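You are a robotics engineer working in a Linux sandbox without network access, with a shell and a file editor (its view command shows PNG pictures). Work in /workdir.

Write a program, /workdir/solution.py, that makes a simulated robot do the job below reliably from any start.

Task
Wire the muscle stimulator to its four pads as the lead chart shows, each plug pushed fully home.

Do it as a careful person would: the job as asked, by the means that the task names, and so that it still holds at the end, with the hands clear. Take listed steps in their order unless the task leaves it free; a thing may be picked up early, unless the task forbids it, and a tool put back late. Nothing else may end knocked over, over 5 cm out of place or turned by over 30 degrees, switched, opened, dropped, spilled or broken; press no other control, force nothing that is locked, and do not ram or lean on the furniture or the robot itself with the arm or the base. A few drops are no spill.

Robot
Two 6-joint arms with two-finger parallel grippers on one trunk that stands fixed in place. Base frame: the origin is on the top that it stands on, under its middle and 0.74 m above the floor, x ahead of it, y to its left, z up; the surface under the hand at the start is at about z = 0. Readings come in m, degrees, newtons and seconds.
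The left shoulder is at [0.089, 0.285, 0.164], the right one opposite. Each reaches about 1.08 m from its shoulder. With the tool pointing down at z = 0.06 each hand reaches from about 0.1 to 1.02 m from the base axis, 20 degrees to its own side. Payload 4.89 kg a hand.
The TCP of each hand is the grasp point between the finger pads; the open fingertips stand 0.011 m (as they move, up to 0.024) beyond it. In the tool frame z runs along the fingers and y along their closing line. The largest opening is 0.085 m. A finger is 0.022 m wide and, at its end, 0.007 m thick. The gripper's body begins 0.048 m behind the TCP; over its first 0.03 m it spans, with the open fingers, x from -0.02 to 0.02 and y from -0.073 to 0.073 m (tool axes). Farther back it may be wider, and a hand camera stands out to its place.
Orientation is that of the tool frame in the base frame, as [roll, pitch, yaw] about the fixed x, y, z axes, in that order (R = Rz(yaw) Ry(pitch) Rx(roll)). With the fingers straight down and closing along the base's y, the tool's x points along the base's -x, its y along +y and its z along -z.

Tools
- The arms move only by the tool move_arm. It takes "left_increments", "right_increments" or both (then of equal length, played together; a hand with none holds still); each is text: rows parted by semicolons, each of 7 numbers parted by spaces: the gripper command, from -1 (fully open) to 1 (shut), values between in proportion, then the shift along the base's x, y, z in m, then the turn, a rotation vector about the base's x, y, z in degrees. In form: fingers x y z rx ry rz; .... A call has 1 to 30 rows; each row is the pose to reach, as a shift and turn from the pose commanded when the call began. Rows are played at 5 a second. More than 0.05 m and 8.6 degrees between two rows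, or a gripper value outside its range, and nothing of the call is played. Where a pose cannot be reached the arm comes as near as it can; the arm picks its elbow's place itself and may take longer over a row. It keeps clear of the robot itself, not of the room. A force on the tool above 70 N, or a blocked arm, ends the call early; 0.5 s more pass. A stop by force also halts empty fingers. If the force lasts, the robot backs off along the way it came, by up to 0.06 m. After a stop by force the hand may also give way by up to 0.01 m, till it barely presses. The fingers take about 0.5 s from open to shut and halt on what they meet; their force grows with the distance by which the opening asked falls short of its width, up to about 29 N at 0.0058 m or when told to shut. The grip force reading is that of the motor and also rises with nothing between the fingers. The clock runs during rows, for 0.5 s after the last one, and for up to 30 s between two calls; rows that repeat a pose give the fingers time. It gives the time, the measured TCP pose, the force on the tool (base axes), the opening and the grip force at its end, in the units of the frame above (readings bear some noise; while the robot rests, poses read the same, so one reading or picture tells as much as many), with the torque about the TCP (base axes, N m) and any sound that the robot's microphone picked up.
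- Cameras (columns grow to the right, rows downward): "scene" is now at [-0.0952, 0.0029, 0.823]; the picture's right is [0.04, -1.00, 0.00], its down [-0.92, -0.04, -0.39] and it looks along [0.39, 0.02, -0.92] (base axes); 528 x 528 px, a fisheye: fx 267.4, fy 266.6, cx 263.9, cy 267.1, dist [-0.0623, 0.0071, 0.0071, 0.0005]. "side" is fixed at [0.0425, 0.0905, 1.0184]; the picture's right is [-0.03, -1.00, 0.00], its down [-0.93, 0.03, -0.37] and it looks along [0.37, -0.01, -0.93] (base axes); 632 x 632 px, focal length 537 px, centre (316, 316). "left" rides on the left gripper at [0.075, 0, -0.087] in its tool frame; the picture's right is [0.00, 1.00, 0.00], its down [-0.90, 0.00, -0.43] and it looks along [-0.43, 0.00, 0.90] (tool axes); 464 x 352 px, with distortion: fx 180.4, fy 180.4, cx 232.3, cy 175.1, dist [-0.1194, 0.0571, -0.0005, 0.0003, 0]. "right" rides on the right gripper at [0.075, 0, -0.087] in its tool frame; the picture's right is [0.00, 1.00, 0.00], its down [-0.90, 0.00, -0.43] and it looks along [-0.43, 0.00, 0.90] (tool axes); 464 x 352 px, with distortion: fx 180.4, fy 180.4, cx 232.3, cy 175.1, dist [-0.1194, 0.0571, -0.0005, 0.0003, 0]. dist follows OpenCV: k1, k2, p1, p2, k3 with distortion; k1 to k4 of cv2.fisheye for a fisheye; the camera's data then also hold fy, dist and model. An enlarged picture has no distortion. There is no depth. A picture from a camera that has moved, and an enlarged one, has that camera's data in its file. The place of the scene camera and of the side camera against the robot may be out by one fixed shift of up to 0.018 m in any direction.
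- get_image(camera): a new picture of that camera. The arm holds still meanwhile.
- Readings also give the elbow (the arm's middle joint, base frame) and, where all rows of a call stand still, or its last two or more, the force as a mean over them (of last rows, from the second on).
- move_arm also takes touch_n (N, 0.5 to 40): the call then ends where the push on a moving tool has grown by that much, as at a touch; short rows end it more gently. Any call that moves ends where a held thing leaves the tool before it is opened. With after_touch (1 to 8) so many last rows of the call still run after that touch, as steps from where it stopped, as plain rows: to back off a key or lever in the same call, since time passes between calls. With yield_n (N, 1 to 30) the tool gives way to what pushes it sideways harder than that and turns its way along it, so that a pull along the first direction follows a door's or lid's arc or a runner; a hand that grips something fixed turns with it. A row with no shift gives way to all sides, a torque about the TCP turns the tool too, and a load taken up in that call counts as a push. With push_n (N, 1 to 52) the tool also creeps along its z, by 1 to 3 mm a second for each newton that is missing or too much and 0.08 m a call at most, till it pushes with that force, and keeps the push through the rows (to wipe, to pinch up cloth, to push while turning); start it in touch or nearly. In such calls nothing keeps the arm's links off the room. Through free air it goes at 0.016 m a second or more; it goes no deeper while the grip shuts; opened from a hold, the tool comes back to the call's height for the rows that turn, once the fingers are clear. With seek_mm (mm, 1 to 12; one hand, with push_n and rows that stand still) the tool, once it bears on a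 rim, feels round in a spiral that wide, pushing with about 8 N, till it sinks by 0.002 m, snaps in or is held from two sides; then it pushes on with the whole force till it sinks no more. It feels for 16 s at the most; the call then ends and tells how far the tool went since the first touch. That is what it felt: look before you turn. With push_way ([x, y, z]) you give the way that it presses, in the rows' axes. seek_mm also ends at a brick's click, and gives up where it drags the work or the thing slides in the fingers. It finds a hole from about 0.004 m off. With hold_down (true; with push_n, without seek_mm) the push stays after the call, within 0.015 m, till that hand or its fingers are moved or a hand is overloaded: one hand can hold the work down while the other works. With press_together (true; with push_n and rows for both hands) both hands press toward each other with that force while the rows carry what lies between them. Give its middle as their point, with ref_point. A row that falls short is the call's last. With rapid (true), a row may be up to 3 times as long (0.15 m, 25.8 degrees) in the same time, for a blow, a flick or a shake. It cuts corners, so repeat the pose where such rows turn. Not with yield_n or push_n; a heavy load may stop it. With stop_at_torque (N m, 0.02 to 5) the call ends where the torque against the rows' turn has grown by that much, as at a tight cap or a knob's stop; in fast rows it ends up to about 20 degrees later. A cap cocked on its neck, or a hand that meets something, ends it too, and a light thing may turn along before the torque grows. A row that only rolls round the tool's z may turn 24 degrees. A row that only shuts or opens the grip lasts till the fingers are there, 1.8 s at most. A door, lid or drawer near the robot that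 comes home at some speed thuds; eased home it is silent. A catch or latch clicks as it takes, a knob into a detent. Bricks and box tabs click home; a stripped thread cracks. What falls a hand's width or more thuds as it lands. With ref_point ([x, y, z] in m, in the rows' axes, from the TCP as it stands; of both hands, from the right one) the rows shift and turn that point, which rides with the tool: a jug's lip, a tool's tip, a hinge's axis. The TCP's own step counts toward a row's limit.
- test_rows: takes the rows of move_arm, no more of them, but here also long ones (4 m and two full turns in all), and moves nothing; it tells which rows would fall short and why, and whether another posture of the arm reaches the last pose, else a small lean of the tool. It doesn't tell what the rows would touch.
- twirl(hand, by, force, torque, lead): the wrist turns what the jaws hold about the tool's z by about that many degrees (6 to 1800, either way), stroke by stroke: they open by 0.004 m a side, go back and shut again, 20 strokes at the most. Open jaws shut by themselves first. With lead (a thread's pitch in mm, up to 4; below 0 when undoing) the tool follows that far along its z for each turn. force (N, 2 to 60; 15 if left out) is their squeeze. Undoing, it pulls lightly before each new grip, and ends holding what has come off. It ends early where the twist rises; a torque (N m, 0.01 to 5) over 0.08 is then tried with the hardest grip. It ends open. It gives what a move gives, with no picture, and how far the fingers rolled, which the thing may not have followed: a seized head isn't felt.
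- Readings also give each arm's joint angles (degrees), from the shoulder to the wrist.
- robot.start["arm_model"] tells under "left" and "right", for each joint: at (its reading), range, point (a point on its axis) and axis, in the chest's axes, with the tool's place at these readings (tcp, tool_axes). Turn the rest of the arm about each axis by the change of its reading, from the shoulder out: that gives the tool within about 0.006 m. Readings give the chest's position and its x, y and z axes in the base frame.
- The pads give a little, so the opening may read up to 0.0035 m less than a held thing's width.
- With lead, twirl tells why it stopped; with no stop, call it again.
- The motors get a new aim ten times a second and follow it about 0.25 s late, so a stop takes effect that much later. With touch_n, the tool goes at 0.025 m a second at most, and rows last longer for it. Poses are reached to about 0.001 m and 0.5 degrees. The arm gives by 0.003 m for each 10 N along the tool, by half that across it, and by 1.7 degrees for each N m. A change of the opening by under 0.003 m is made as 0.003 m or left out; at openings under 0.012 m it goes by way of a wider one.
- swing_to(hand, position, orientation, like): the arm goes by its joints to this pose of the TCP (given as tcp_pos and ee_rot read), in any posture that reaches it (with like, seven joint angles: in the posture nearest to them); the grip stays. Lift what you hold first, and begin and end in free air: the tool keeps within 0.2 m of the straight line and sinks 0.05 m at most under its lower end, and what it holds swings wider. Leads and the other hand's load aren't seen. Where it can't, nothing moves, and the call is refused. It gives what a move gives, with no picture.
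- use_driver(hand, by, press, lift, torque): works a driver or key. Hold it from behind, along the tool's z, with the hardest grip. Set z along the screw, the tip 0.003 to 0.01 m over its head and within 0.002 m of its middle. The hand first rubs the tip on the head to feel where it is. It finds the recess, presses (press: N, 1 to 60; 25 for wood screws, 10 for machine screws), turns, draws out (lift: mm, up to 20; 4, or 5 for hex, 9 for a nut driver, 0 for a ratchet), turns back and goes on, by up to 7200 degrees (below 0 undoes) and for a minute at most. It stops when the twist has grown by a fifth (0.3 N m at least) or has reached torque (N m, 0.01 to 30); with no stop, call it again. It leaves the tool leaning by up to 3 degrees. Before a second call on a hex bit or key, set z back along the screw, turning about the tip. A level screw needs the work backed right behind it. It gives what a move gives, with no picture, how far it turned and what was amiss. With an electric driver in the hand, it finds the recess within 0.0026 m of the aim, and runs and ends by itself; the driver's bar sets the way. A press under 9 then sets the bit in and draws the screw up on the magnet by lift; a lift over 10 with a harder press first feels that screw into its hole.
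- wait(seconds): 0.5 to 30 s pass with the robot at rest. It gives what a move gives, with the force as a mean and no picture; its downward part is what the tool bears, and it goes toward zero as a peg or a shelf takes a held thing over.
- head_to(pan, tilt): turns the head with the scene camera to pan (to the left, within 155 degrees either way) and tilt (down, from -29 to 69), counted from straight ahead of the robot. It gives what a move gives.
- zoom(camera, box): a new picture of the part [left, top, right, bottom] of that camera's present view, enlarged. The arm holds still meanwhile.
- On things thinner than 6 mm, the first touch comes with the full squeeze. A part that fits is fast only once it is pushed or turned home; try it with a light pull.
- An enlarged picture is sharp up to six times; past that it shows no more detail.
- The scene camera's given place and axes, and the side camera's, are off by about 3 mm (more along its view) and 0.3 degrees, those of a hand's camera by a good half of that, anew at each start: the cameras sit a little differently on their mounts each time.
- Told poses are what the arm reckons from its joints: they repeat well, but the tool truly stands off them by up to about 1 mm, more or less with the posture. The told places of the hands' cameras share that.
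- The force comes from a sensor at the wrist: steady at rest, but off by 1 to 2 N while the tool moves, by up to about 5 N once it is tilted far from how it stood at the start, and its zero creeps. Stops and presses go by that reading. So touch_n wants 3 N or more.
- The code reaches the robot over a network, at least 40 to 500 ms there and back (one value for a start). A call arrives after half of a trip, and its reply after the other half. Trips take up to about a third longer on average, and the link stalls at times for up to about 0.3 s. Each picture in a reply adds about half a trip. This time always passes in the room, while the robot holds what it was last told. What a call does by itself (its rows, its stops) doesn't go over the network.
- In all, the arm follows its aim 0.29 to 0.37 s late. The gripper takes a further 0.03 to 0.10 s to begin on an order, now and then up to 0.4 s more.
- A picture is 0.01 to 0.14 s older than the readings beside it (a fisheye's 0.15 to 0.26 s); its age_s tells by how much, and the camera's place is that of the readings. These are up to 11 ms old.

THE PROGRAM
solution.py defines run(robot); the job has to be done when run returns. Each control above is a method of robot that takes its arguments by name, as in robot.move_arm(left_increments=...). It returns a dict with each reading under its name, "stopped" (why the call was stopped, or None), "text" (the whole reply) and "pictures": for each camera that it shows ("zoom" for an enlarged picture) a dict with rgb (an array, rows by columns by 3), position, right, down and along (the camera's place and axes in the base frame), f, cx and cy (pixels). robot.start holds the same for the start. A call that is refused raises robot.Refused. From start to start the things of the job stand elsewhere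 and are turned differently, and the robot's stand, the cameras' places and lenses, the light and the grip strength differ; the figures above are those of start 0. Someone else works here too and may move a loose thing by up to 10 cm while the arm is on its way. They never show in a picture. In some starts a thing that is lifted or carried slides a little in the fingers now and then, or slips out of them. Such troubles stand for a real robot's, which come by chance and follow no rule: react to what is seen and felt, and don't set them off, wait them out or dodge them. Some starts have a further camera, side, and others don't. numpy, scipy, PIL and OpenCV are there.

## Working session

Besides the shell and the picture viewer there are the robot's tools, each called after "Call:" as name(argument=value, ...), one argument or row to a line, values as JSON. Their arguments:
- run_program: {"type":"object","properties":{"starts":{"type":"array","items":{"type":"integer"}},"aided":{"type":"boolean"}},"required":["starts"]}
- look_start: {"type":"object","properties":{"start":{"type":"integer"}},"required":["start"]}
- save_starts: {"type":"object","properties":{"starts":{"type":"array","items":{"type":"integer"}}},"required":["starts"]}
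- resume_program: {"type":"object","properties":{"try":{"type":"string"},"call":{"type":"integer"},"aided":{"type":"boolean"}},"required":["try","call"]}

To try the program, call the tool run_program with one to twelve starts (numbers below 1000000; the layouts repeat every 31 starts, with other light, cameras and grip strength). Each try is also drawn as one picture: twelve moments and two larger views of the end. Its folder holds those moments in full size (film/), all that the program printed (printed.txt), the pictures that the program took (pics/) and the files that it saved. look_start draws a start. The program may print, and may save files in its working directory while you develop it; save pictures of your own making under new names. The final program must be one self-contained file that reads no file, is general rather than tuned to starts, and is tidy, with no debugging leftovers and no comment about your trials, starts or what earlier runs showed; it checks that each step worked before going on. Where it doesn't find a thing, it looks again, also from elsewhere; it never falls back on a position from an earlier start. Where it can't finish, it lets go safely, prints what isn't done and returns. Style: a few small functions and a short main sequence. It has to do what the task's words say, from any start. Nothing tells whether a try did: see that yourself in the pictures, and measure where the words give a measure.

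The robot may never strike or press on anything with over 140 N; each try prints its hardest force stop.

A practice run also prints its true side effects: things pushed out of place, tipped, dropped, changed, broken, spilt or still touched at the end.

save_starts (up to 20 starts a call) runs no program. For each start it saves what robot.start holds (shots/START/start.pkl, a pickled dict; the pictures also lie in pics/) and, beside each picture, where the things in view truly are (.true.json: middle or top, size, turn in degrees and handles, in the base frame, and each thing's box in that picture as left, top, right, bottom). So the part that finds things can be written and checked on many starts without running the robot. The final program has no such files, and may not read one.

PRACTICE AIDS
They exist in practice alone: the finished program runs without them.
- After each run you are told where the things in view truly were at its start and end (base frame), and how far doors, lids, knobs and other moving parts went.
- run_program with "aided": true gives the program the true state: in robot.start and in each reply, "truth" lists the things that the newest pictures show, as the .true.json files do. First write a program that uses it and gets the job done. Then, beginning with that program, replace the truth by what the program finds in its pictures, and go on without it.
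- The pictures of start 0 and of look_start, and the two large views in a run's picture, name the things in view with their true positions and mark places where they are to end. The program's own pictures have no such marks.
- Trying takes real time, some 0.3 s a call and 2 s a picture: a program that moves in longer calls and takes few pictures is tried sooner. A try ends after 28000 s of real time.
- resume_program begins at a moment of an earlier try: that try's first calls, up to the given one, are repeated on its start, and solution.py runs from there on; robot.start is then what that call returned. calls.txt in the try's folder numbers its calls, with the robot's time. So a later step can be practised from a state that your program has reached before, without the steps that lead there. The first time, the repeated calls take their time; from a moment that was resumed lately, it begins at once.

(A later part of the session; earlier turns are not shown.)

```bash
cd /workdir && ls && cp -r src src_030 && wc -l src/*.py && cat build.sh && cat src/p0_head.py src/p1_vision.py
```

```text
__pycache__
br.py
build.sh
cal.py
cal2.py
devlib.py
devtail.py
ed.py
fitc.py
fz.py
held.py
lg.sh
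meas.py
mm.py
mont.py
pics
pl.py
plan.py
pm.py
pm2.py
rect.py
runs
seat.py
seat2.py
seg.py
seg.sh
shots
sl.py
solution.py
src
src_021
src_022
src_023
src_028
start0
sw.py
sw2.py
t1.py
t10.py
t11.py
t2.py
t3.py
t4.py
t5.py
t6.py
t7.py
t8.py
t9.py
tab.py
tb.py
tm.py
tv.py
tv1.py
v
vz.py
wk.sh
zz.py
   82 src/p0_head.py
  358 src/p1_vision.py
  171 src/p2_arm.py
  319 src/p3_scene.py
  397 src/p4_plugs.py
  287 src/p5_cords.py
  133 src/p6_main.py
 1747 total
#!/bin/bash
# build.sh [final | trialfile]
cd /workdir
if [ "$1" = final ]; then cat src/p[0-8]*.py | grep -v DEBUG | cat -s > /dev/null; python strip.py; else cat src/p[0-8]*.py $1 devtail.py > solution.py; fi
python -m py_compile solution.py
"""Wire the muscle stimulator to its four pads as the lead chart shows.

The head camera surveys the table and reads the chart. The right hand seats each lead's plugs,
first in the pad, then in the output, aiming with its own camera. A lead that it cannot take
where it lies is carried by its cord to a free place first. Lengths are in m, angles in degrees.
"""
from contextlib import suppress
from dataclasses import dataclass, field
from itertools import product, takewhile

import cv2
import numpy as np
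from scipy import ndimage
from scipy.optimize import least_squares, linear_sum_assignment
from scipy.spatial import cKDTree
from scipy.spatial.distance import cdist
from scipy.spatial.transform import Rotation

X, Y, UP = np.eye(3)

HUES = {'red': -30, 'blue': 113, 'yellow': -80, 'green': -163}
CHROMA = {'red': 0.8, 'blue': 0.75, 'yellow': 0.9, 'green': 0.47}
GLYPHS = {'A': '01110 01110 01010 01010 11011 11111 11011', 'B': '11110 11011 11011 11110 11011 11011 11111',
          'C': '01110 11011 11010 11000 11000 11011 01110', 'D': '11110 11011 11011 11011 11011 11011 11110'}

PIN, BODY, PLUG_RADIUS, FILLET, CORD = 0.014, 0.0282, 0.006, 0.001, 0.5
SLEEVE, SLEEVE_RADII = 0.01, (0.004, 0.0028)
BOARD, BOARD_TOP = (-0.075, 0.075, -0.11, 0.11), 0.008
DISC_RADIUS, DISC_TOP, HOLE_RADIUS = 0.0289, 0.01, 0.0023
PADS = np.array([[u, v, 0.028] for u in (0.037, -0.037) for v in (0.045, -0.045)])
CASE, CASE_TOP = (-0.055, 0.055, -0.1, 0.1), 0.074
LABEL, DISPLAY = (-0.02, 0.0435, -0.0878, 0.0878), (-0.0136, 0.0152, -0.0002, 0.08)
SOCKETS = np.array([[-0.055, v, 0.036] for v in (0.066, 0.022, -0.022, -0.066)])
HOME = 0.002
THINGS = {'pad': 'pad board', 'output': 'muscle stimulator'}
SHAPES = {'pad': (BOARD, BOARD_TOP), 'output': (CASE, CASE_TOP)}


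class Trouble(Exception):
    """A step did not work."""


# ---------------------------------------------------------------- geometry

def unit(v):
    return v / np.linalg.norm(v, axis=-1, keepdims=True)


def turn(axis, degrees):
    return Rotation.from_rotvec(np.asarray(axis) * degrees, degrees=True).as_matrix()


def angle_of(R):
    return np.degrees(np.arccos(np.clip((np.trace(R) - 1) / 2, -1, 1)))


def heading(degrees):
    return turn(UP, degrees)[:, 0]


def tilted(pose):
    return turn(UP, pose[3]) @ turn([*pose[4:], 0, 0, 0][:3], 1)


def placed(pose, points):
    """Base-frame places of points of a thing whose pose is (x, y, z, yaw), or that with roll and pitch."""
    return np.asarray(points) @ tilted(pose).T + pose[:3]


def grid(low, high, step):
    """Points (x, y) of a rectangle, x along the rows."""
    return np.stack(np.meshgrid(*(np.arange(a, b + step / 2, step) for a, b in zip(low, high)), indexing='ij'), -1)


def at_height(xy, z):
    return np.concatenate([xy, np.full(np.shape(xy)[:-1] + (1,), z)], -1)


def inside(u, v, box):
    return (u > box[0]) & (u < box[1]) & (v > box[2]) & (v < box[3])


# ---------------------------------------------------------------- pictures

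def project(pic, points):
    """Pixels of base-frame points; the slight distortion of a hand camera is left out."""
    p = np.asarray(points) - pic['position']
    ray = np.stack([p @ pic['right'], p @ pic['down']], -1) / np.maximum(p @ pic['along'], 1e-4)[..., None]
    if pic.get('model') == 'fisheye':
        r = np.linalg.norm(ray, axis=-1, keepdims=True) + 1e-9
        ray *= np.arctan(r) * np.polyval([*pic['dist'][::-1], 1], np.arctan(r) ** 2) / r
    return ray * pic['f'] + [pic['cx'], pic['cy']]


def sample(image, pixels):
    return cv2.remap(np.float32(image), np.float32(pixels), None, cv2.INTER_LINEAR, borderMode=cv2.BORDER_REPLICATE)


def log_colours(pic):
    """The picture in logarithms, with its exposure and colour cast taken out."""
    rgb = np.float32(pic['rgb'])
    white = np.median(rgb[rgb.sum(-1) >= np.median(rgb.sum(-1))], 0)
    return np.log((rgb / (white + 1) + 0.08) / 1.08)


def top_view(pics, points):
    """The colours that the pictures show at a grid of points; neutral where none shows them."""
    total, weights = 0, 1e-6
    for pic in pics:
        pixels = project(pic, points)
        margin = np.minimum(pixels, np.array(pic['rgb'].shape[1::-1]) - 1 - pixels).min(-1, keepdims=True)
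        weight = np.clip(margin / 25, 0, 1) * (pic['f'] / 500) ** 4
        total, weights = total + weight * sample(log_colours(pic), pixels), weights + weight
    return np.float32(total / weights)


def tint(log, colour):
    """About 1 where the picture has this lead's colour, 0 where it is grey or of another colour."""
    red, green, blue = np.moveaxis(log, -1, 0)
    chroma = (red - green + 1.155j * (blue - (red + green) / 2)) * np.exp(-1j * np.radians(HUES[colour]))
    return np.float32(np.maximum(chroma.real - 2.5 * np.maximum(abs(chroma.imag) - 0.15 * chroma.real, 0), 0)
                      / CHROMA[colour])


def disc(diameter, step):
    return cv2.getStructuringElement(cv2.MORPH_ELLIPSE, (int(diameter / step) | 1,) * 2)


def contrast(log, step):
    """Local contrast, limited so that print under glare counts as much as any."""
    grey = cv2.GaussianBlur(log[..., 0], (0, 0), 0.001 / step)
    return np.tanh((grey - cv2.GaussianBlur(grey, (0, 0), 0.004 / step)) / 0.04)


def balanced(*zones):
    """A template from (zone, weight) pairs: the weighted sum of the image's means over the zones."""
    return sum(weight * zone / zone.sum() for zone, weight in zones)


def plug_template(u, v):
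    half = BODY / 2
    return balanced((inside(u, v, (-half, half, -0.005, 0.005)), 0.8),
                    (inside(u, v, (-half - 0.016, -half, -0.002, 0.002)), 0.2),
                    (inside(u, abs(v), (-half, half, 0.007, 0.011)), -0.5),
                    (inside(u, abs(v), (-half - 0.01, -half - 0.001, 0.0045, 0.008)), -0.25),
                    (inside(u, v, (half + 0.001, half + 0.009, -0.006, 0.006)), -0.5))


def cord_template(u, v):
    return balanced((inside(u, v, (-0.01, 0.01, -0.0014, 0.0014)), 1),
                    (inside(u, abs(v), (-0.012, 0.012, 0.004, 0.009)), -2.5))


def board_template(u, v):
    r = np.hypot(abs(u) - PADS[0, 0], abs(v) - PADS[0, 1]) - DISC_RADIUS
    return balanced(((r > 0) & (r < 0.006), 0.5), ((r < 0) & (r > -0.006), -0.5))


def case_template(u, v):
    def rim(box, near, far):
        grow = np.array([-1, 1, -1, 1])
        return inside(u, v, box + far * grow) & ~inside(u, v, box + near * grow)
    return sum(balanced((rim(box, -0.004, 0), weight), (rim(box, 0, 0.004), -weight))
               for box, weight in ((CASE, 0.15), (LABEL, -0.2), (DISPLAY, 0.15)))


def match(image, step, template, reach, yaws, slant=(0, 0)):
    """For each pixel, the best score of the template over these turns, and that turn.

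    A round thing looks wider from the side; slant is how far the line of sight runs for each metre that it falls.
    """
    offsets, scores = grid([-round(reach / step) * step] * 2, [round(reach / step) * step] * 2, step), []
    for yaw in yaws:
        along, across = turn(UP, yaw)[:2, :2].T
        kernel = template(offsets @ along, offsets @ across / np.hypot(1, across @ slant))
        scores.append(cv2.filter2D(np.float32(image), -1, np.float32(kernel), borderType=cv2.BORDER_CONSTANT))
    return np.max(scores, 0), np.asarray(yaws)[np.argmax(scores, 0)]


def peaks(score, yaw, xy, least, apart):
    """Poses (x, y, 0, yaw) at the score's peaks, the best first."""
    score, found = score.copy(), []
    while score.max() > least:
        best = np.unravel_index(score.argmax(), score.shape)
        found.append(np.array([*xy[best], 0, yaw[best]]))
        score[np.linalg.norm(xy - xy[best], axis=-1) < apart] = 0
    return found


def find_flat(pics, end, low, high, yaws, least):
    """Pose of the thing that takes this end of the leads, within a rectangle, or None."""
    template, z = (board_template, BOARD_TOP) if end == 'pad' else (case_template, CASE_TOP)
    step = 0.002
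    xy = grid(np.subtract(low, 0.1), np.add(high, 0.1), step)
    score, yaw = match(contrast(top_view(pics, at_height(xy, z)), step), step, template, 0.11, yaws)
    DEBUG.append((end, round(score.max(), 2)))
    return next(iter(peaks(score, yaw, xy, least, 9)), None)


def lead_mask(log, colour, step):
    """Soft mask of a colour, cut at half of its local strength so that shade and blur do not matter."""
    strength = cv2.morphologyEx(tint(log, colour), cv2.MORPH_CLOSE, disc(0.003, step))
    nearby = cv2.dilate(strength, disc(0.009, step))
    mask = np.clip((strength / np.maximum(nearby, 0.45) - 0.35) / 0.3, 0, 1) * (nearby > 0.38)
    bulky = cv2.morphologyEx(np.uint8(strength > 0.25), cv2.MORPH_OPEN, disc(0.032, step))
    return mask * (1 - cv2.dilate(bulky, disc(0.012, step)))


def find_plugs(mask, xy, step, yaws, slant=(0, 0)):
    """Poses of the plugs that lie in a mask: the middle of the body, and the way the pin points."""
    thick = cv2.morphologyEx(mask, cv2.MORPH_OPEN, disc(0.007 * np.hypot(1, np.hypot(*slant)), step))
    score, yaw = match((mask + thick) / 2, step, plug_template, 0.033, yaws, slant)
    return peaks(score * (score == cv2.dilate(score, disc(0.02, step))), yaw, xy, 0.6, 0.01)


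def find_cord(mask, xy, step, yaws, apart):
    """Poses along a cord, wherever it runs with none of its own colour close by."""
    score, yaw = match(mask, step, cord_template, 0.016, yaws)
    return peaks(score, yaw, xy, 0.4, apart)


# ---------------------------------------------------------------- reading

def read_letters(patches):
    """The letters A to D, one in each of four grey patches."""
    models = [np.float32([list(row) for row in rows.split()]) for rows in GLYPHS.values()]
    likeness = np.zeros((4, 4))
    for row, patch in zip(likeness, patches):
        parts, _ = ndimage.label(patch < np.mean(np.percentile(patch, [8, 92])))
        sizes = np.bincount(parts.ravel(), minlength=2)[1:]
        if sizes.max():
            letter = parts == sizes.argmax() + 1
            letter = cv2.resize(np.float32(letter[ndimage.find_objects(np.uint8(letter))[0]]), (5, 7),
                                interpolation=cv2.INTER_AREA)
            row[:] = [1 - abs(letter - model).mean() for model in models]
    rows, order = linear_sum_assignment(-likeness)
    DEBUG.append(likeness.round(2))
    if np.sort(likeness[rows, order])[1] < 0.7:
        raise Trouble('the letters are not legible')
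    return [list(GLYPHS)[k] for k in order]


def find_bars(pic):
    """The chart's coloured bars from the top down, each as (colour, left end, right end) in pixels."""
    log, choices = log_colours(pic), []
    for colour in HUES:
        parts, _ = ndimage.label(tint(log, colour) > 0.4)
        choices.append([])
        for part in np.flatnonzero(np.bincount(parts.ravel())[1:] > 100) + 1:
            pixels = np.argwhere(parts == part)[:, ::-1]
            middle = pixels.mean(0)
            _, spread, (way, _) = np.linalg.svd(pixels - middle, full_matrices=False)
            if spread[1] < 0.12 * spread[0] and abs(way[0]) > 0.6:
                along = (pixels - middle) @ way * np.sign(way[0])
                choices[-1].append((colour, *(middle + way * np.sign(way[0]) * t for t in (along.min(), along.max()))))
    for bars in product(*choices):
        left, right = np.array([bar[1:] for bar in bars]).swapaxes(0, 1)
        length = np.linalg.norm(right - left, axis=1).mean()
        if np.ptp(right - left, axis=0).max() < 0.25 * length and np.ptp(left, axis=0).max() < 0.8 * length:
            return sorted(bars, key=lambda bar: bar[2][1])
    raise Trouble('the lead chart is not in view')


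def chart_sheet(bars):
    """The map from (share of a bar's length, line) on the chart to pixels."""
    ends = [(side, row) for row in range(4) for side in (0, 1)]
    return cv2.findHomography(np.float32(ends), np.float32([end for bar in bars for end in bar[1:]]))[0]


def read_chart(pic):
    """(colour, pad letter) for the outputs 1 to 4."""
    bars = find_bars(pic)
    sheet = chart_sheet(bars)
    spots = np.stack(np.meshgrid(np.linspace(1.03, 1.21, 36), np.linspace(-0.5, 0.5, 48)), -1)
    grey = log_colours(pic).max(-1)
    letters = read_letters([sample(grey, cv2.perspectiveTransform(spots + [0, row], sheet)) for row in range(4)])
    return [(bar[0], letter) for bar, letter in zip(bars, letters)]


def read_pads(pic, board):
    """The letter beside each of the board's pads."""
    spots = -grid((-0.02, -0.013), (0.02, 0.013), 0.0005)
    return read_letters([top_view([pic], placed(board, at_height(spots + [u, 2.03 * v], BOARD_TOP))).max(-1)
                         for u, v, _ in PADS])


# ---------------------------------------------------------------- fitting outlines

def fit_edges(pic, image, outline, guess, spread, reaches, least):
    """Adjust the parameters of an outline till it lies on the image's edges; also gives the share that does.

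    outline(p) gives points on the edges, and for each a step toward the side where the image is higher.
    """
    p, image = np.array(guess, float), cv2.GaussianBlur(np.float32(image), (0, 0), 0.8)
    for reach in reaches:
        points, uphill = outline(p)
        pixels = project(pic, points)
        along = project(pic, points + 1e-4 * uphill[:, 1]) - pixels
        normal = unit(along[:, ::-1] * [1, -1])
        normal *= np.sign(((project(pic, points + 1e-4 * uphill[:, 0]) - pixels) * normal).sum(1))[:, None]
        offsets = np.arange(-reach - 1, reach + 1.1, 0.25)
        profile = sample(image, pixels[:, None] + offsets[:, None] * normal[:, None])
        slope, offsets = (profile[:, 8:] - profile[:, :-8]) / 2, offsets[4:-4]
        steep = slope.max(1, keepdims=True)
        weight = np.maximum(slope - 0.6 * steep, 0) * (abs(offsets - offsets[slope.argmax(1), None]) < 3) + 1e-12
        edge = (weight * offsets).sum(1) / weight.sum(1)
        shown = ((pixels > 3) & (pixels < np.array(image.shape[::-1]) - 4)).all(1)
        used = shown & (steep[:, 0] > least) & (abs(edge) < reach - 0.5)

        def misses(q):
            return (((project(pic, outline(q)[0]) - pixels) * normal).sum(1) - edge)[used] / max(reach / 6, 0.5)

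        def costs(q):
            miss = misses(q)
            return np.r_[np.sign(miss) * np.sqrt(np.log1p(miss ** 2)), (q - guess) / spread]
        p = least_squares(costs, p, x_scale=spread, xtol=1e-4, ftol=1e-4).x
    return p, (abs(misses(p)) < 2).sum() / max(shown.sum(), 40)


def ring(middle, radius, count):
    """A level circle's points, with the outward and the running direction at each."""
    out = np.array([heading(a) for a in np.linspace(0, 360, count, endpoint=False)])
    return middle + radius * out, np.stack([out, np.cross(UP, out)], 1)


def frame_edges(box, z, sign):
    """A level rectangle's points, with the outward (or inward) and the running direction at each."""
    corners = np.array([[box[0], box[2], z], [box[1], box[2], z], [box[1], box[3], z], [box[0], box[3], z]])
    sides = [(np.linspace(a, b, 24)[2:-2], unit(b - a)) for a, b in zip(corners, np.roll(corners, -1, 0))]
    return (np.vstack([points for points, _ in sides]),
            np.vstack([np.tile([sign * np.cross(way, UP), way], (20, 1, 1)) for _, way in sides]))


def joined(parts):
    return tuple(np.concatenate(part) for part in zip(*parts))


def flat_edges(end, eye):
    """The sharp edges of the board or the stimulator seen from a point, all in its own frame."""
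    if end == 'output':
        return joined([frame_edges(LABEL, CASE_TOP, 1), frame_edges(DISPLAY, CASE_TOP, -1)])
    points, steps = joined([ring([*pad[:2], DISC_TOP], DISC_RADIUS, 40) for pad in PADS])
    points[((eye - points) * steps[:, 0]).sum(1) > 0, 2] = BOARD_TOP
    return joined([(points, steps)] + [ring(pad, HOLE_RADIUS, 16) for pad in PADS])


def fit_flat(pic, end, pose):
    """Exact pose (x, y, z, yaw, roll, pitch) of the board or the stimulator in a picture."""
    points, steps = flat_edges(end, (pic['position'] - pose[:3]) @ turn(UP, pose[3]))
    fitted, share = fit_edges(pic, np.exp(log_colours(pic)[..., 0]), lambda p: (placed(p, points), steps @ tilted(p).T),
                              np.r_[pose[:4], 0, 0], np.array([0.01, 0.01, 0.003, 5, 0.3, 0.3]), (12, 6, 3, 3), 0.01)
    DEBUG.append(('flat', round(share, 2), fitted))
    if share < 0.3:
        raise Trouble(f'the {THINGS[end]} is not where it should be')
    return fitted


def plug_axes(axis, toward):
    """Columns: the way of the pin, the side, and the way across that lies nearest to the given one."""
    side = unit(np.cross(toward, axis))
    return np.c_[axis, side, np.cross(axis, side)]


def plug_edges(eye, middle, axis, swell):
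    """The outline of a plug seen from a point: the sides of its body and its sleeve, and the body's rims."""
    _, side, facing = plug_axes(axis, eye - middle).T
    profile = np.vstack([np.linspace((BODY / 2 - 0.001, PLUG_RADIUS), (0.002 - BODY / 2, PLUG_RADIUS), 16),
                         np.linspace((-BODY / 2, SLEEVE_RADII[0]), (-BODY / 2 - SLEEVE, SLEEVE_RADII[1]), 12)[5:-1]])
    along, radius, parts = profile[:, :1], profile[:, 1:], []
    grazing = radius / ((eye - middle) @ facing)
    for hand in (side, -side):
        out = grazing * facing + np.sqrt(1 - grazing ** 2) * hand
        parts.append((middle + along * axis + (radius + swell) * out, [[-normal, axis] for normal in out]))
        for way, fillet, angles in ((axis, 0, range(26, 66, 3)), (-axis, FILLET, range(52, 74, 2))):
            half = -facing if (eye - middle) @ way > BODY / 2 else facing
            cos, sin = np.cos(np.radians(angles))[:, None], np.sin(np.radians(angles))[:, None]
            core = middle + (BODY / 2 - fillet) * way + (PLUG_RADIUS - fillet) * (cos * half + sin * hand)
            normal = unit(np.cross(cos * hand - sin * half, eye - core))
            normal *= np.sign(normal @ way)[:, None]
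            parts.append((core + (fillet + swell) * normal, np.stack([-normal, cos * hand - sin * half], 1)))
    return joined(parts)


def chroma(pic, colour):
    """How much of this colour the picture has, in a measure that blur leaves edges in place in."""
    red, green, blue = np.moveaxis(np.exp(log_colours(pic)), -1, 0)
    amount = ((red - green + 1.155j * (blue - (red + green) / 2)) * np.exp(-1j * np.radians(HUES[colour]))).real
    return amount / np.percentile(amount, 98)


def fit_plug(pic, colour, middle, axis, spread):
    """Exact middle and axis of a plug; spread is how far it may be off: along, aside, in depth, pitch and heading."""
    axes = plug_axes(axis, pic['position'] - middle)

    def pose(p):
        return middle + axes @ p[:3], turn(axes[:, 1:] @ p[3:5], 1) @ axis
    fitted, share = fit_edges(pic, chroma(pic, colour), lambda p: plug_edges(pic['position'], *pose(p), p[5]),
                              np.zeros(6), np.r_[spread, 0.0001], (24, 10, 4, 3), 0.02)
    DEBUG.append(('plug', round(float(share), 2), fitted * [1e3, 1e3, 1e3, 1, 1, 1e3]))
    if share < 0.35:
        raise Trouble(f'the {colour} plug is not where it should be')
    return pose(fitted)


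def seat_gap(pic, colour, hole, way):
    """How far the plug in a hole stands out from home, or None if no plug of this colour is seen there."""
    _, side, facing = plug_axes(way, pic['position'] - hole).T
    step, flank = 0.00025, 0.0046
    out = np.arange(-0.03, 0.07, step)
    lines = hole - out[:, None] * way + np.array([[-flank], [flank]])[..., None] * side
    log = sample(log_colours(pic), project(pic, lines))
    hidden = np.clip(np.max([tint(log, other) for other in HUES if other != colour], 0) / 0.3 - 0.5, 0, 1)
    seen = 1.02 - ndimage.maximum_filter1d(hidden, 9)
    flanks, seen = (np.clip(tint(log, colour) / 0.6, 0, 1) * seen).sum(0), seen.sum(0)
    slant = abs((pic['position'] - hole) @ way / ((pic['position'] - hole) @ facing))
    half, gaps = BODY / 2 + slant * np.sqrt(PLUG_RADIUS ** 2 - flank ** 2), np.arange(-0.003, PIN, step)
    beyond = abs(out - BODY / 2 - gaps[:, None]) - half
    zones = (beyond < 0, 0.5), (abs(beyond + 0.002) < 0.002, 0.5), (abs(beyond - 0.002) < 0.002, -1)
    scores = sum(weight * (zone @ flanks) / (zone @ seen) for zone, weight in zones)
    DEBUG.append(('seat', colour, round(float(scores.max()), 2), round(float(gaps[scores.argmax()] * 1e3), 1), round(float(scores[gaps < 0.0012].max()), 2)))
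    return gaps[np.argmax(scores + 0.13 * (gaps < HOME - 0.0007))] if scores.max() > 0.33 else None


def finger_middle(pic, pose, opening):
    """Where along the tool's y the picture shows the middle between the two pads."""
    step, reach = 0.00005, 0.005
    y, z = np.meshgrid(np.arange(-1, 1 + 1e-6, step / (opening / 2 + 0.009 + reach)) * (opening / 2 + 0.009 + reach),
                       np.linspace(-0.008, 0.018, 27))
    faces = sample(log_colours(pic).mean(-1), project(pic, pose[0] + np.dstack([0 * y + PAD_HALF, y, z]) @ pose[1].T))
    edges = np.sqrt(abs(ndimage.gaussian_filter1d(faces.mean(0), 3, order=1)))
    edges -= ndimage.gaussian_filter1d(edges, 20)
    shifts = np.arange(-round(reach / step), round(reach / step) + 1)
    pad = np.arange(round((opening / 2 - 0.0003) / step), round((opening / 2 + 0.0085) / step))
    middles = len(edges) // 2 + shifts[:, None]
    return shifts[(edges[middles + pad] * edges[middles - pad]).sum(1).argmax()] * step


DEBUG = []
```

```bash
cd /workdir && cat src/p2_arm.py
```

```text
# ---------------------------------------------------------------- the arms

SHOULDER, UPPER_ARM, FOREARM, SIDESTEP, WRIST, TOOL = np.array([0.06, -0.42, 0.164]), 0.425, 0.392, 0.134, 0.1, 0.242
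MIRROR = {'right': np.array([1, 1, 1]), 'left': np.array([1, -1, 1])}
LIMITS = np.array([[-160, 160], [-85, 100], [12, 163], [-58, 265], [15, 165], [-168, 168]])
OTHER = {'right': 'left', 'left': 'right'}
ARMS_APART = 0.03
PARK = np.array([80, -15, 45, 30, 90, 0])
FINGERTIP, PAD_HALF = 0.0235, 0.011
LENS_PLACE, LENS_AXES = np.array([0.075, 0, -0.087]), np.array([[0, -0.9, -0.43], [1, 0, 0], [0, -0.43, 0.9]])
# Balls (x, y, z, radius) that cover the nearly shut hand and its camera, in the tool frame.
HAND_BALLS = np.array([(x, side * y, z, r) for side in (1, -1) for x, y, z, r in (
    (0.006, 0.017, 0.018, 0.005), (-0.006, 0.017, 0.018, 0.005), (0, 0.014, 0.005, 0.01), (0, 0.019, -0.01, 0.012),
    (0, 0.03, -0.03, 0.016), (0, 0.038, -0.05, 0.018), (0, 0.048, -0.07, 0.019))] + [
    (0.081, 0, -0.1, 0.026), (0.05, 0, -0.125, 0.02), (0, 0, -0.1, 0.04), (0, 0, -0.14, 0.04), (0, 0, -0.19, 0.042)])
FINGER_BALLS = HAND_BALLS[:, 2] > 0


def ball_chain(start, end, radius, count):
    return np.c_[np.linspace(start, end, count), np.full(count, radius)]


POST_BALLS = np.vstack([ball_chain([0, 0, 0.02], [-0.1, 0, 0.8], 0.03, 20), [[0.035, 0, 0.085, 0.03]]])


def forward(hand, q):
    """The TCP pose at these joint angles, and balls covering the arm's outer links and its base."""
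    pan, lift, elbow, pitch, swing, roll = np.radians(q)
    out, side = np.array([np.cos(pan), np.sin(pan), 0]), np.array([-np.sin(pan), np.cos(pan), 0])
    joint = SHOULDER + UPPER_ARM * (np.sin(lift) * out + np.cos(lift) * UP)
    wrist = joint + FOREARM * (np.sin(lift + elbow) * out + np.cos(lift + elbow) * UP)
    slope = lift + elbow - pitch
    ahead, below = np.cos(slope) * out - np.sin(slope) * UP, -np.sin(slope) * out - np.cos(slope) * UP
    flange = wrist + SIDESTEP * side + WRIST * ahead
    z = np.sin(swing) * below + np.cos(swing) * side
    x = -np.cos(roll) * ahead - np.sin(roll) * np.cross(z, ahead)
    links = np.vstack([ball_chain(flange, flange - WRIST * ahead, 0.045, 3),
                       ball_chain(wrist + 0.07 * side, wrist - 0.013 * side, 0.045, 3),
                       ball_chain(wrist, joint, 0.045, 8), ball_chain(joint, joint + 0.147 * side, (0.058, 0.07, 0.097), 3),
                       ball_chain(joint + 0.138 * side, SHOULDER + 0.138 * side, 0.052, 8)[1:-1]])
    base = np.vstack([ball_chain(SHOULDER * [1, 1, 0], SHOULDER - 0.1 * UP, 0.075, 2),
                      ball_chain(SHOULDER - 0.06 * UP, SHOULDER + 0.02 * UP, 0.06, 3),
                      ball_chain(SHOULDER + 0.05 * side, SHOULDER + 0.155 * side, 0.058, 4)])
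    m = MIRROR[hand]
    R = np.c_[x * m, np.cross(z * m, x * m), z * m]
    return ((flange + TOOL * z) * m, R), links * np.r_[m, 1], base * np.r_[m, 1]


def hand_balls(pose):
    return np.c_[HAND_BALLS[:, :3] @ pose[1].T + pose[0], HAND_BALLS[:, 3]]


def arm_balls(hand, q):
    pose, links, base = forward(hand, q)
    return np.vstack([hand_balls(pose), links, base])


def gaps_between(ours, theirs):
    """For each of our balls, the gap to the nearest of theirs."""
    return (cdist(ours[:, :3], theirs[:, :3]) - theirs[:, 3]).min(1) - ours[:, 3]


def inverse(hand, pose):
    """Joint angles for a TCP pose, elbow up, or None."""
    p, x, z = (v * MIRROR[hand] for v in (pose[0], pose[1][:, 0], pose[1][:, 2]))
    flange = p - TOOL * z - SHOULDER
    if np.hypot(*flange[:2]) <= SIDESTEP:
        return None
    pan = np.arctan2(flange[1], flange[0]) - np.arcsin(SIDESTEP / np.hypot(*flange[:2]))
    out, side = np.array([np.cos(pan), np.sin(pan), 0]), np.array([-np.sin(pan), np.cos(pan), 0])
    slope = np.arctan2(-z @ out, -z[2])
    ahead = np.cos(slope) * out - np.sin(slope) * UP
    wrist = flange - SIDESTEP * side - WRIST * ahead
    cosine = (wrist @ wrist - UPPER_ARM ** 2 - FOREARM ** 2) / (2 * UPPER_ARM * FOREARM)
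    if abs(cosine) > 1:
        return None
    elbow = np.arccos(cosine)
    lift = np.arctan2(wrist @ out, wrist[2]) - np.arctan2(FOREARM * np.sin(elbow), UPPER_ARM + FOREARM * cosine)
    q = np.degrees([pan, lift, elbow, lift + elbow - slope, np.arccos(np.clip(z @ side, -1, 1)),
                    np.arctan2(-x @ np.cross(z, ahead), -x @ ahead)])
    return q if ((q > LIMITS[:, 0]) & (q < LIMITS[:, 1])).all() else None


def shifted(pose, by):
    return pose[0] + by, pose[1]


def between(a, b, share):
    turning = Rotation.from_matrix(b[1] @ a[1].T).as_rotvec(degrees=True)
    return a[0] + share * (b[0] - a[0]), turn(turning, share) @ a[1]


def rows_apart(a, b, step):
    return max(np.linalg.norm(a[0] - b[0]) / step, angle_of(a[1] @ b[1].T) / 7)


def straight(start, end, step):
    """Poses along a straight line, one for each row."""
    count = max(1, int(np.ceil(rows_apart(start, end, step))))
    return [between(start, end, k / count) for k in range(1, count + 1)]


def swung(hand, start, end, step):
    """Poses on the way from one set of joint angles to another, one for each row."""
    probe = [forward(hand, q)[0] for q in np.linspace(start, end, 13)]
    count = int(np.ceil(12.5 * max(rows_apart(a, b, step) for a, b in zip(probe, probe[1:]))))
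    return [forward(hand, q)[0] for q in np.linspace(start, end, count + 1)[1:]]


class Arm:
    """One arm, with its latest readings, balls that cover it and the pose that it was last told."""

    def __init__(self, robot, hand):
        self.robot, self.hand = robot, hand
        self.read(robot.start)
        self.told, self.opening, self.taken_at, self.bracing = self.pose, min(self.width, 0.085), None, False

    def read(self, reply):
        def value(name):
            return np.array(reply[f'{self.hand}_{name}'])
        self.pose = value('tcp_pos'), Rotation.from_euler('xyz', value('ee_rot'), degrees=True).as_matrix()
        self.q, self.width, self.force = np.delete(value('joint angles'), 2), value('width'), value('wrist_force')
        self.stopped = reply['stopped']
        self.balls = arm_balls(self.hand, self.q)

    def play(self, poses, at_once=20, **options):
        """Go through these poses, so many in each call; False if the arm was stopped or fell short."""
        for first in range(0, len(poses), at_once):
            part, start = poses[first:first + at_once], self.told
            rows = [[1 - self.opening / 0.0425, *(p - start[0]),
                     *Rotation.from_matrix(R @ start[1].T).as_rotvec(degrees=True)] for p, R in part]
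            text = '; '.join(' '.join(f'{number:.5f}' for number in row) for row in rows)
            try:
                self.read(self.robot.move_arm(**{f'{self.hand}_increments': text}, **options))
            except self.robot.Refused as refusal:
                raise Trouble(f'a move of the {self.hand} arm was refused: {refusal}') from refusal
            load, (p, R) = np.linalg.norm(self.force), part[-1]
            if self.stopped or np.linalg.norm(self.pose[0] - p) > 0.003 + 0.0004 * load \
                    or angle_of(self.pose[1] @ R.T) > 3 + 0.1 * load:
                self.told = self.pose
                return False
            self.told = between(part[-1], self.pose, 0.25 if load < 2.5 else 0)
        return True

    def follow(self, poses, **options):
        if not self.play(poses, **options):
            raise Trouble(f'the {self.hand} arm did not get there: {self.stopped}')

    def go(self, pose, step=0.04, **options):
        self.follow(straight(self.told, pose, step), **options)

    def grip(self, opening):
        self.opening = opening
        self.play([self.told])

    def take(self):
        self.taken_at = self.pose
        self.grip(0)

    def look(self, at=None, zoom=1.0):
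        """An undistorted picture from the hand camera: all of its view, or enlarged round a point."""
        lens, (p, R) = self.robot.start['pictures'][self.hand], self.pose
        size = np.array(lens['rgb'].shape[1::-1])
        middle = size / 2
        if at is not None:
            ray = (R.T @ (at - p) - LENS_PLACE) @ LENS_AXES
            middle = np.clip(lens['f'] * ray[:2] / ray[2] + middle, size / zoom / 2, size - size / zoom / 2)
        box = np.r_[middle - size / zoom / 2, middle + size / zoom / 2]
        return self.robot.zoom(camera=self.hand, box=np.round(box).astype(int).tolist())['pictures']['zoom']
```

```bash
cd /workdir && cat src/p3_scene.py
```

```text
# ---------------------------------------------------------------- the scene

@dataclass
class Lead:
    """A line of the chart. Each end ('pad', 'output') that was put in is noted with how it was held, and its gap."""
    colour: str
    output: int
    letter: str
    pad: int
    seated: dict = field(default_factory=dict)
    gaps: dict = field(default_factory=dict)
    setbacks: list = field(default_factory=list)
    grips_tried: list = field(default_factory=list)
    snags: int = 0
    moved: bool = False

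    def undone(self):
        return [end for end in THINGS if self.gaps.get(end, PIN) > HOME]


@dataclass
class Scene:
    """What the head camera shows. Marks are the points of the table that have a lead's colour."""
    eye: np.ndarray
    arms: dict
    leads: list
    poses: dict
    first: 'Scene' = None
    wall: float = 9.0
    clutter: np.ndarray = None
    marks: dict = field(default_factory=dict)
    cords: dict = field(default_factory=dict)
    plugs: dict = field(default_factory=dict)
    obstacles: list = field(default_factory=list)
    braces: dict = field(default_factory=dict)

    def hole(self, lead, end):
        """Where this end of the lead belongs, and the way that it goes in."""
        pose = self.poses[end]
        if end == 'pad':
            return placed(pose, PADS[lead.pad]), -UP
        return placed(pose, SOCKETS[lead.output]), heading(pose[3])

    def first_end(self, lead, xy):
        """The end to be wired next, of a lead whose loose plugs lie here: of two, the one whose thing is nearer."""
        loose = [end for end in THINGS if end not in lead.seated]
        return min(loose, key=lambda end: abs(self.poses[end][1] - xy[1]))

    def seated_body(self, lead, end, length):
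        hole, way = self.hole(lead, end)
        return hole - np.linspace(0.004, length, 8)[:, None] * way

    def shadow(self, points):
        """The points of the table that these points hide from the head camera."""
        return (self.eye + (points - self.eye) * self.eye[2] / (self.eye[2] - points[..., 2:]))[..., :2]

    def cover(self, end):
        """The points of the table that the board or the stimulator stands on or hides."""
        box, top = SHAPES[end]
        return self.shadow(np.vstack([footprint(self.poses[end], box, z) for z in np.linspace(0, top, 5)]))

    def map_obstacles(self):
        """List what stands on the table, each as the points that it covers and its height."""
        board, case = self.poses['pad'], self.poses['output']
        found = [(self.clutter, 0.2), (footprint(case, CASE), CASE_TOP), (footprint(board, BOARD), BOARD_TOP),
                 (np.vstack([ring(pad, 0.012, 12)[0] for pad in placed(board, PADS)]), PADS[0, 2])]
        for lead in self.leads:
            for end in lead.seated:
                body = self.seated_body(lead, end, 0.045)
                found.append((np.vstack([ring(point, PLUG_RADIUS, 6)[0] for point in body]), body[-1, 2] + PLUG_RADIUS))
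        self.obstacles = [(cKDTree(points[:, :2]), top) for points, top in found if len(points)]
        self.braces = {}


def footprint(pose, box, z=0):
    return placed(pose, at_height(grid(box[::2], box[1::2], 0.005), z).reshape(-1, 3))


def distance_to(xy, points, most=1.0):
    """How far each of the places xy lies from the nearest of the points, on the table."""
    if not len(points):
        return np.full(np.shape(xy)[:-1], most)
    tree = cKDTree(np.asarray(points)[:, :2])
    return np.minimum(tree.query(np.asarray(xy)[..., :2], distance_upper_bound=most)[0], most)


def near(xy, points, distance):
    return distance_to(xy, points, distance) < distance


class Head:
    """The camera on the robot's head."""

    def __init__(self, robot):
        self.robot, self.lens, self.chart, self.first = robot, None, None, None
        self.shift, self.calibrated = np.zeros(3), False

    def corrected(self, pic):
        return dict(pic, position=pic['position'] + self.shift)

    def correct(self, shift):
        """Take the camera to stand off its told place by this shift, and forget what was surveyed before."""
        self.shift, self.first = shift, None
        self.lens, self.chart = self.corrected(self.lens), self.corrected(self.chart)

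    def aim(self, pan):
        self.robot.head_to(pan=pan, tilt=67)
        self.lens = self.corrected(self.robot.get_image(camera='scene')['pictures']['scene'])

    def look(self, points):
        """An undistorted picture that takes in these points."""
        pixels = project(self.lens, points)
        middle, half = (pixels.min(0) + pixels.max(0)) / 2, np.ptp(pixels, axis=0).max() / 2
        box = np.clip([middle - half, middle + half], 0, self.lens['rgb'].shape[1::-1]).ravel()
        return self.corrected(self.robot.zoom(camera='scene', box=np.round(box).astype(int).tolist())['pictures']['zoom'])

    def look_over(self, xs, ys):
        return self.look([[x, y, 0] for x in np.linspace(*xs, 3) for y in np.linspace(*ys, 3)])

    def behind_chart(self, xy):
        """Which places on the table the chart hides."""
        sheet = np.linalg.inv(chart_sheet(find_bars(self.chart)))
        spots = cv2.perspectiveTransform(project(self.chart, at_height(xy, 0)), sheet)
        return inside(spots[..., 0], spots[..., 1], (-0.3, 1.3, -2.5, 3.6))


def find_wall(view, xy):
    """The y of the dark crease at the foot of a wall to the left, if there is one."""
    profile = np.median(view[xy[:, 0, 0] > 0.25].mean(-1), 0)
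    dip = (ndimage.gaussian_filter1d(profile, 12) - ndimage.gaussian_filter1d(profile, 2)) * (xy[0, :, 1] > 0.5)
    return xy[0, dip.argmax(), 1] if dip.max() > 0.1 else 9.0


def large_parts(mask, gap, area, step):
    """The parts of a mask, joined over this gap, that cover at least this area."""
    parts, _ = ndimage.label(cv2.dilate(np.uint8(mask), disc(gap, step)))
    return (np.bincount(parts.ravel(), mask.ravel())[parts] * step ** 2 > area) & (parts > 0)


def long_parts(mask, gap, length, step):
    """The parts of a mask, joined over this gap, that reach over at least this length."""
    parts, _ = ndimage.label(cv2.dilate(np.uint8(mask), disc(gap, step)))
    spans = [np.hypot(*(np.array(parts[box].shape) * step - gap)) for box in ndimage.find_objects(parts)]
    return np.array([0, *spans])[parts] > length


def find_clutter(view, step, known):
    """Mask of whatever else stands on the table, with all that it hides."""
    edges = (ndimage.gaussian_gradient_magnitude(view.mean(-1), 0.002 / step) > 15 * step) & ~known
    edges &= large_parts(edges, 0.012, 0.0006, step)
    border = int(0.05 / step)
    closed = cv2.morphologyEx(np.pad(np.uint8(edges), border), cv2.MORPH_CLOSE, disc(0.06, step))
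    closed[-border:] = closed[:, :border] = 1
    filled = ndimage.binary_fill_holes(closed)[border:-border, border:-border]
    return filled & large_parts(filled, step, 0.003, step)


def find_flats(pics):
    """Poses of the board, which takes the leads' pad ends, and of the stimulator."""
    yaws = range(-45, 46, 3)
    poses = {'pad': find_flat(pics, 'pad', (0.1, -0.3), (0.55, 0.6), yaws, 0.45),
             'output': find_flat(pics, 'output', (0.2, -0.1), (0.5, 0.7), yaws, 0.35)}
    if any(pose is None for pose in poses.values()):
        raise Trouble('the pad board or the stimulator is not in view')
    return poses


def find_leads(scene, masks, xy, step):
    """Note the marks, the cord and the loose plugs of each lead."""
    for colour, mask in masks.items():
        mask = mask * long_parts(mask > 0.5, 0.009, 0.044, step)
        scene.marks[colour], scene.cords[colour], scene.plugs[colour] = xy[mask > 0.5], [], []
        lead = next(lead for lead in scene.leads if lead.colour == colour)
        if len(scene.marks[colour]):
            crop = ndimage.find_objects(cv2.dilate(np.uint8(mask > 0.5), disc(0.02, step)))[0]
            seated = [spot for end in lead.seated for spot in scene.shadow(scene.seated_body(lead, end, 0.05))]
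            cord = find_cord(mask[crop], xy[crop], step, range(0, 180, 10), 0.015)
            slant = (scene.marks[colour].mean(0) - scene.eye[:2]) / scene.eye[2]
            plugs = find_plugs(mask[crop], xy[crop], step, range(0, 360, 10), slant)
            scene.cords[colour] = [spot for spot in cord if not near(spot, seated, 0.05) and not near(spot, plugs, 0.03)]
            scene.plugs[colour] = [plug for plug in plugs if not near(plug, seated, 0.02)][:2 - len(lead.seated)]


def check_seats(head, scene, end):
    """Measure how deep the plugs at this end sit; those that are gone count as loose again."""
    pose, box = scene.poses[end], BOARD if end == 'pad' else (-0.12, 0.06, -0.11, 0.11)
    pic = head.look(footprint(pose, box, 0.04))
    scene.poses[end] = fit_flat(pic, end, pose)
    for lead in scene.leads:
        if end in lead.seated:
            lead.gaps[end] = seat_gap(pic, lead.colour, *scene.hole(lead, end))
            if lead.gaps[end] is None:
                del lead.gaps[end], lead.seated[end]
    scene.poses[end] = pose


def survey(head, arms, leads):
    """Find everything on the table; both arms have to be parked."""
    pics = [head.look_over((0.02, 0.66), (y - 0.24, y + 0.24)) for y in (-0.24, 0.22, 0.7)]
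    scene, step = Scene(pics[0]['position'], arms, leads, find_flats(pics)), 0.0015
    for end in THINGS:
        if any(end in lead.seated for lead in leads):
            check_seats(head, scene, end)
    xy = grid((0.0, -0.5), (0.66, 1.0), step)
    view = top_view(pics, at_height(xy, 0.004))
    scene.wall = find_wall(view, xy)
    bases = near(xy, scene.shadow(np.vstack([forward(hand, PARK)[2][:, :3] for hand in MIRROR])), 0.11)
    post = near(xy, scene.shadow(POST_BALLS[[0, 1, 2, -1], :3]), 0.07)
    label = near(xy, scene.shadow(footprint(scene.poses['output'], LABEL, CASE_TOP)), 0.008)
    things = near(xy, np.vstack([scene.cover(end) for end in THINGS]), 0.025)
    masks = {colour: lead_mask(view, colour, step) * ~label for colour in HUES}
    masks['blue'] *= ~near(xy, scene.shadow(np.vstack([forward(hand, PARK)[2][3:, :3] for hand in MIRROR])), 0.085)
    coloured = cv2.dilate(np.uint8(sum(masks.values()) > 0.5), disc(0.022, step)) > 0
    clutter = head.behind_chart(xy) | find_clutter(
        view, step, bases | post | things | coloured | (xy[..., 1] > scene.wall - 0.03))
    scene.clutter = xy[::4, ::4][clutter[::4, ::4]]
    scene.first = head.first = head.first or scene
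    scene.clutter = np.unique(np.vstack([scene.clutter, scene.first.clutter]), axis=0)
    find_leads(scene, {colour: mask * ~clutter * (xy[..., 1] < scene.wall + 0.01) for colour, mask in masks.items()},
               xy, step)
    scene.map_obstacles()
    return scene


def look_at_chart(head):
    """An enlarged picture of the lead chart."""
    for y in (0.15, -0.1, 0.4, -0.35):
        wide = head.look_over((0.45, 0.9), (y - 0.28, y + 0.28))
        with suppress(Trouble):
            corners = np.float32([[[-0.4, -2.5], [1.4, -2.5], [-0.4, 4], [1.4, 4]]])
            pixels = cv2.perspectiveTransform(corners, chart_sheet(find_bars(wide)))[0] - [wide['cx'], wide['cy']]
            return head.look(wide['position'] + wide['along'] * wide['f'] + pixels @ [wide['right'], wide['down']])
    raise Trouble('the lead chart is not in view')


def read_wiring(head):
    """The leads as the chart lists them, each with its output and its pad."""
    head.chart = look_at_chart(head)
    board = find_flats([head.look_over((0.02, 0.66), (y - 0.24, y + 0.24)) for y in (-0.1, 0.35)])['pad']
    letters = read_pads(head.look(footprint(board, 1.15 * np.array(BOARD))), board)
    return [Lead(colour, output, letter, letters.index(letter))
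            for output, (colour, letter) in enumerate(read_chart(head.chart))]


# ---------------------------------------------------------------- keeping clear

def clearance(scene, hand, pose, alone=False):
    """The least gap, at this pose, between the arm and the scene, itself and (unless alone) the other arm."""
    q = inverse(hand, pose)
    if q is None:
        return -1
    (_, links, base), tool = forward(hand, q), hand_balls(pose)
    balls = np.vstack([tool, links])
    gaps = [scene.wall - 0.005 - (balls[:, 1] + balls[:, 3]).max(),
            np.subtract(*np.vstack([tool[~FINGER_BALLS], links])[:, 2:].T).min() + 0.01,
            gaps_between(balls[:len(tool) + 6], base).min() - 0.036, gaps_between(tool, links[8:]).min() - 0.03,
            gaps_between(balls, POST_BALLS).min(), (LIMITS[2, 1] - 4 - q[2]) / 500]
    for tree, top in scene.obstacles:
        gaps.append((np.hypot(tree.query(balls[:, :2])[0], np.maximum(balls[:, 2] - top, 0)) - balls[:, 3]).min())
    if not alone:
        gaps.append(gaps_between(np.vstack([balls, base]), scene.arms[OTHER[hand]].balls).min() - ARMS_APART)
    return min(gaps)


def room(scene, hand, *poses):
    return min(clearance(scene, hand, pose) for pose in poses)


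def best_of(options, gap_of, enough=0.015, least=0.002):
    """Of (cost, option) pairs, the option with the most room for its cost; None if none has room."""
    best, score = None, -np.inf
    for cost, option in sorted(options, key=lambda pair: pair[0]):
        if enough - cost <= score:
            break
        gap = min(gap_of(option), enough)
        if gap > least and gap - cost > score:
            best, score = option, gap - cost
    return best


def ways(arm, stops):
    """(cost, joint angles) of ways through these stops: direct, raised or swung out at the ends, or round by the front."""
    for detours in product([(0, 0), (0, 10), (0, 20), (0, 35), (15, 5), (30, 15)], repeat=2):
        first, last = (q - [out, rise, 0, rise / 2, 0, 0] for q, (out, rise) in zip((stops[0], stops[-1]), detours))
        yield np.sum(detours) / 4000, [stops[0], first, *stops[1:-1], last, stops[-1]]
    ends = [forward(arm.hand, q)[0] for q in (stops[0], stops[-1])]
    for *p, (_, R) in product((0.25, 0.37, 0.5), (-0.3, -0.15, 0, 0.15), (0.2, 0.3, 0.42), ends):
        hub = np.array(p) * MIRROR[arm.hand]
        if (q := inverse(arm.hand, (hub, R))) is not None:
            yield sum(np.linalg.norm(hub - end[0]) for end in ends) / 70, [stops[0], q, stops[-1]]


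def travel(arm, scene, goal, via=(), step=0.045, least=-0.005, anchor=None):
    """Swing the arm to a pose by the shortest way that passes everything and keeps within a cord's length of the anchor."""
    stops = [inverse(arm.hand, pose) for pose in (arm.told, *via, goal)]
    stops[0] = arm.q if stops[0] is None else stops[0]
    if any(q is None for q in stops):
        raise Trouble(f'that is out of the {arm.hand} arm\'s reach')

    def path(corners):
        return [pose for a, b in zip(corners, corners[1:]) for pose in swung(arm.hand, a, b, step)] or [goal]

    def gap(corners):
        least_gap, floor = 1, min(arm.told[0][2], goal[0][2]) - 0.04
        for pose in path(corners):
            if least_gap > least and min(np.linalg.norm(pose[0] - end[0]) for end in (arm.told, goal)) > 0.03:
                slack = 1 if anchor is None else CORD + 0.02 - np.linalg.norm(pose[0] - anchor)
                least_gap = min(least_gap, clearance(scene, arm.hand, pose), pose[0][2] - floor, slack)
        return least_gap
    corners = best_of(ways(arm, stops), gap, 0.02, least)
    if corners is None:
        raise Trouble(f'the {arm.hand} arm has no clear way there')
    arm.follow(path(corners))


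def park(arm, scene):
    travel(arm, scene, forward(arm.hand, PARK)[0], least=-9)
```

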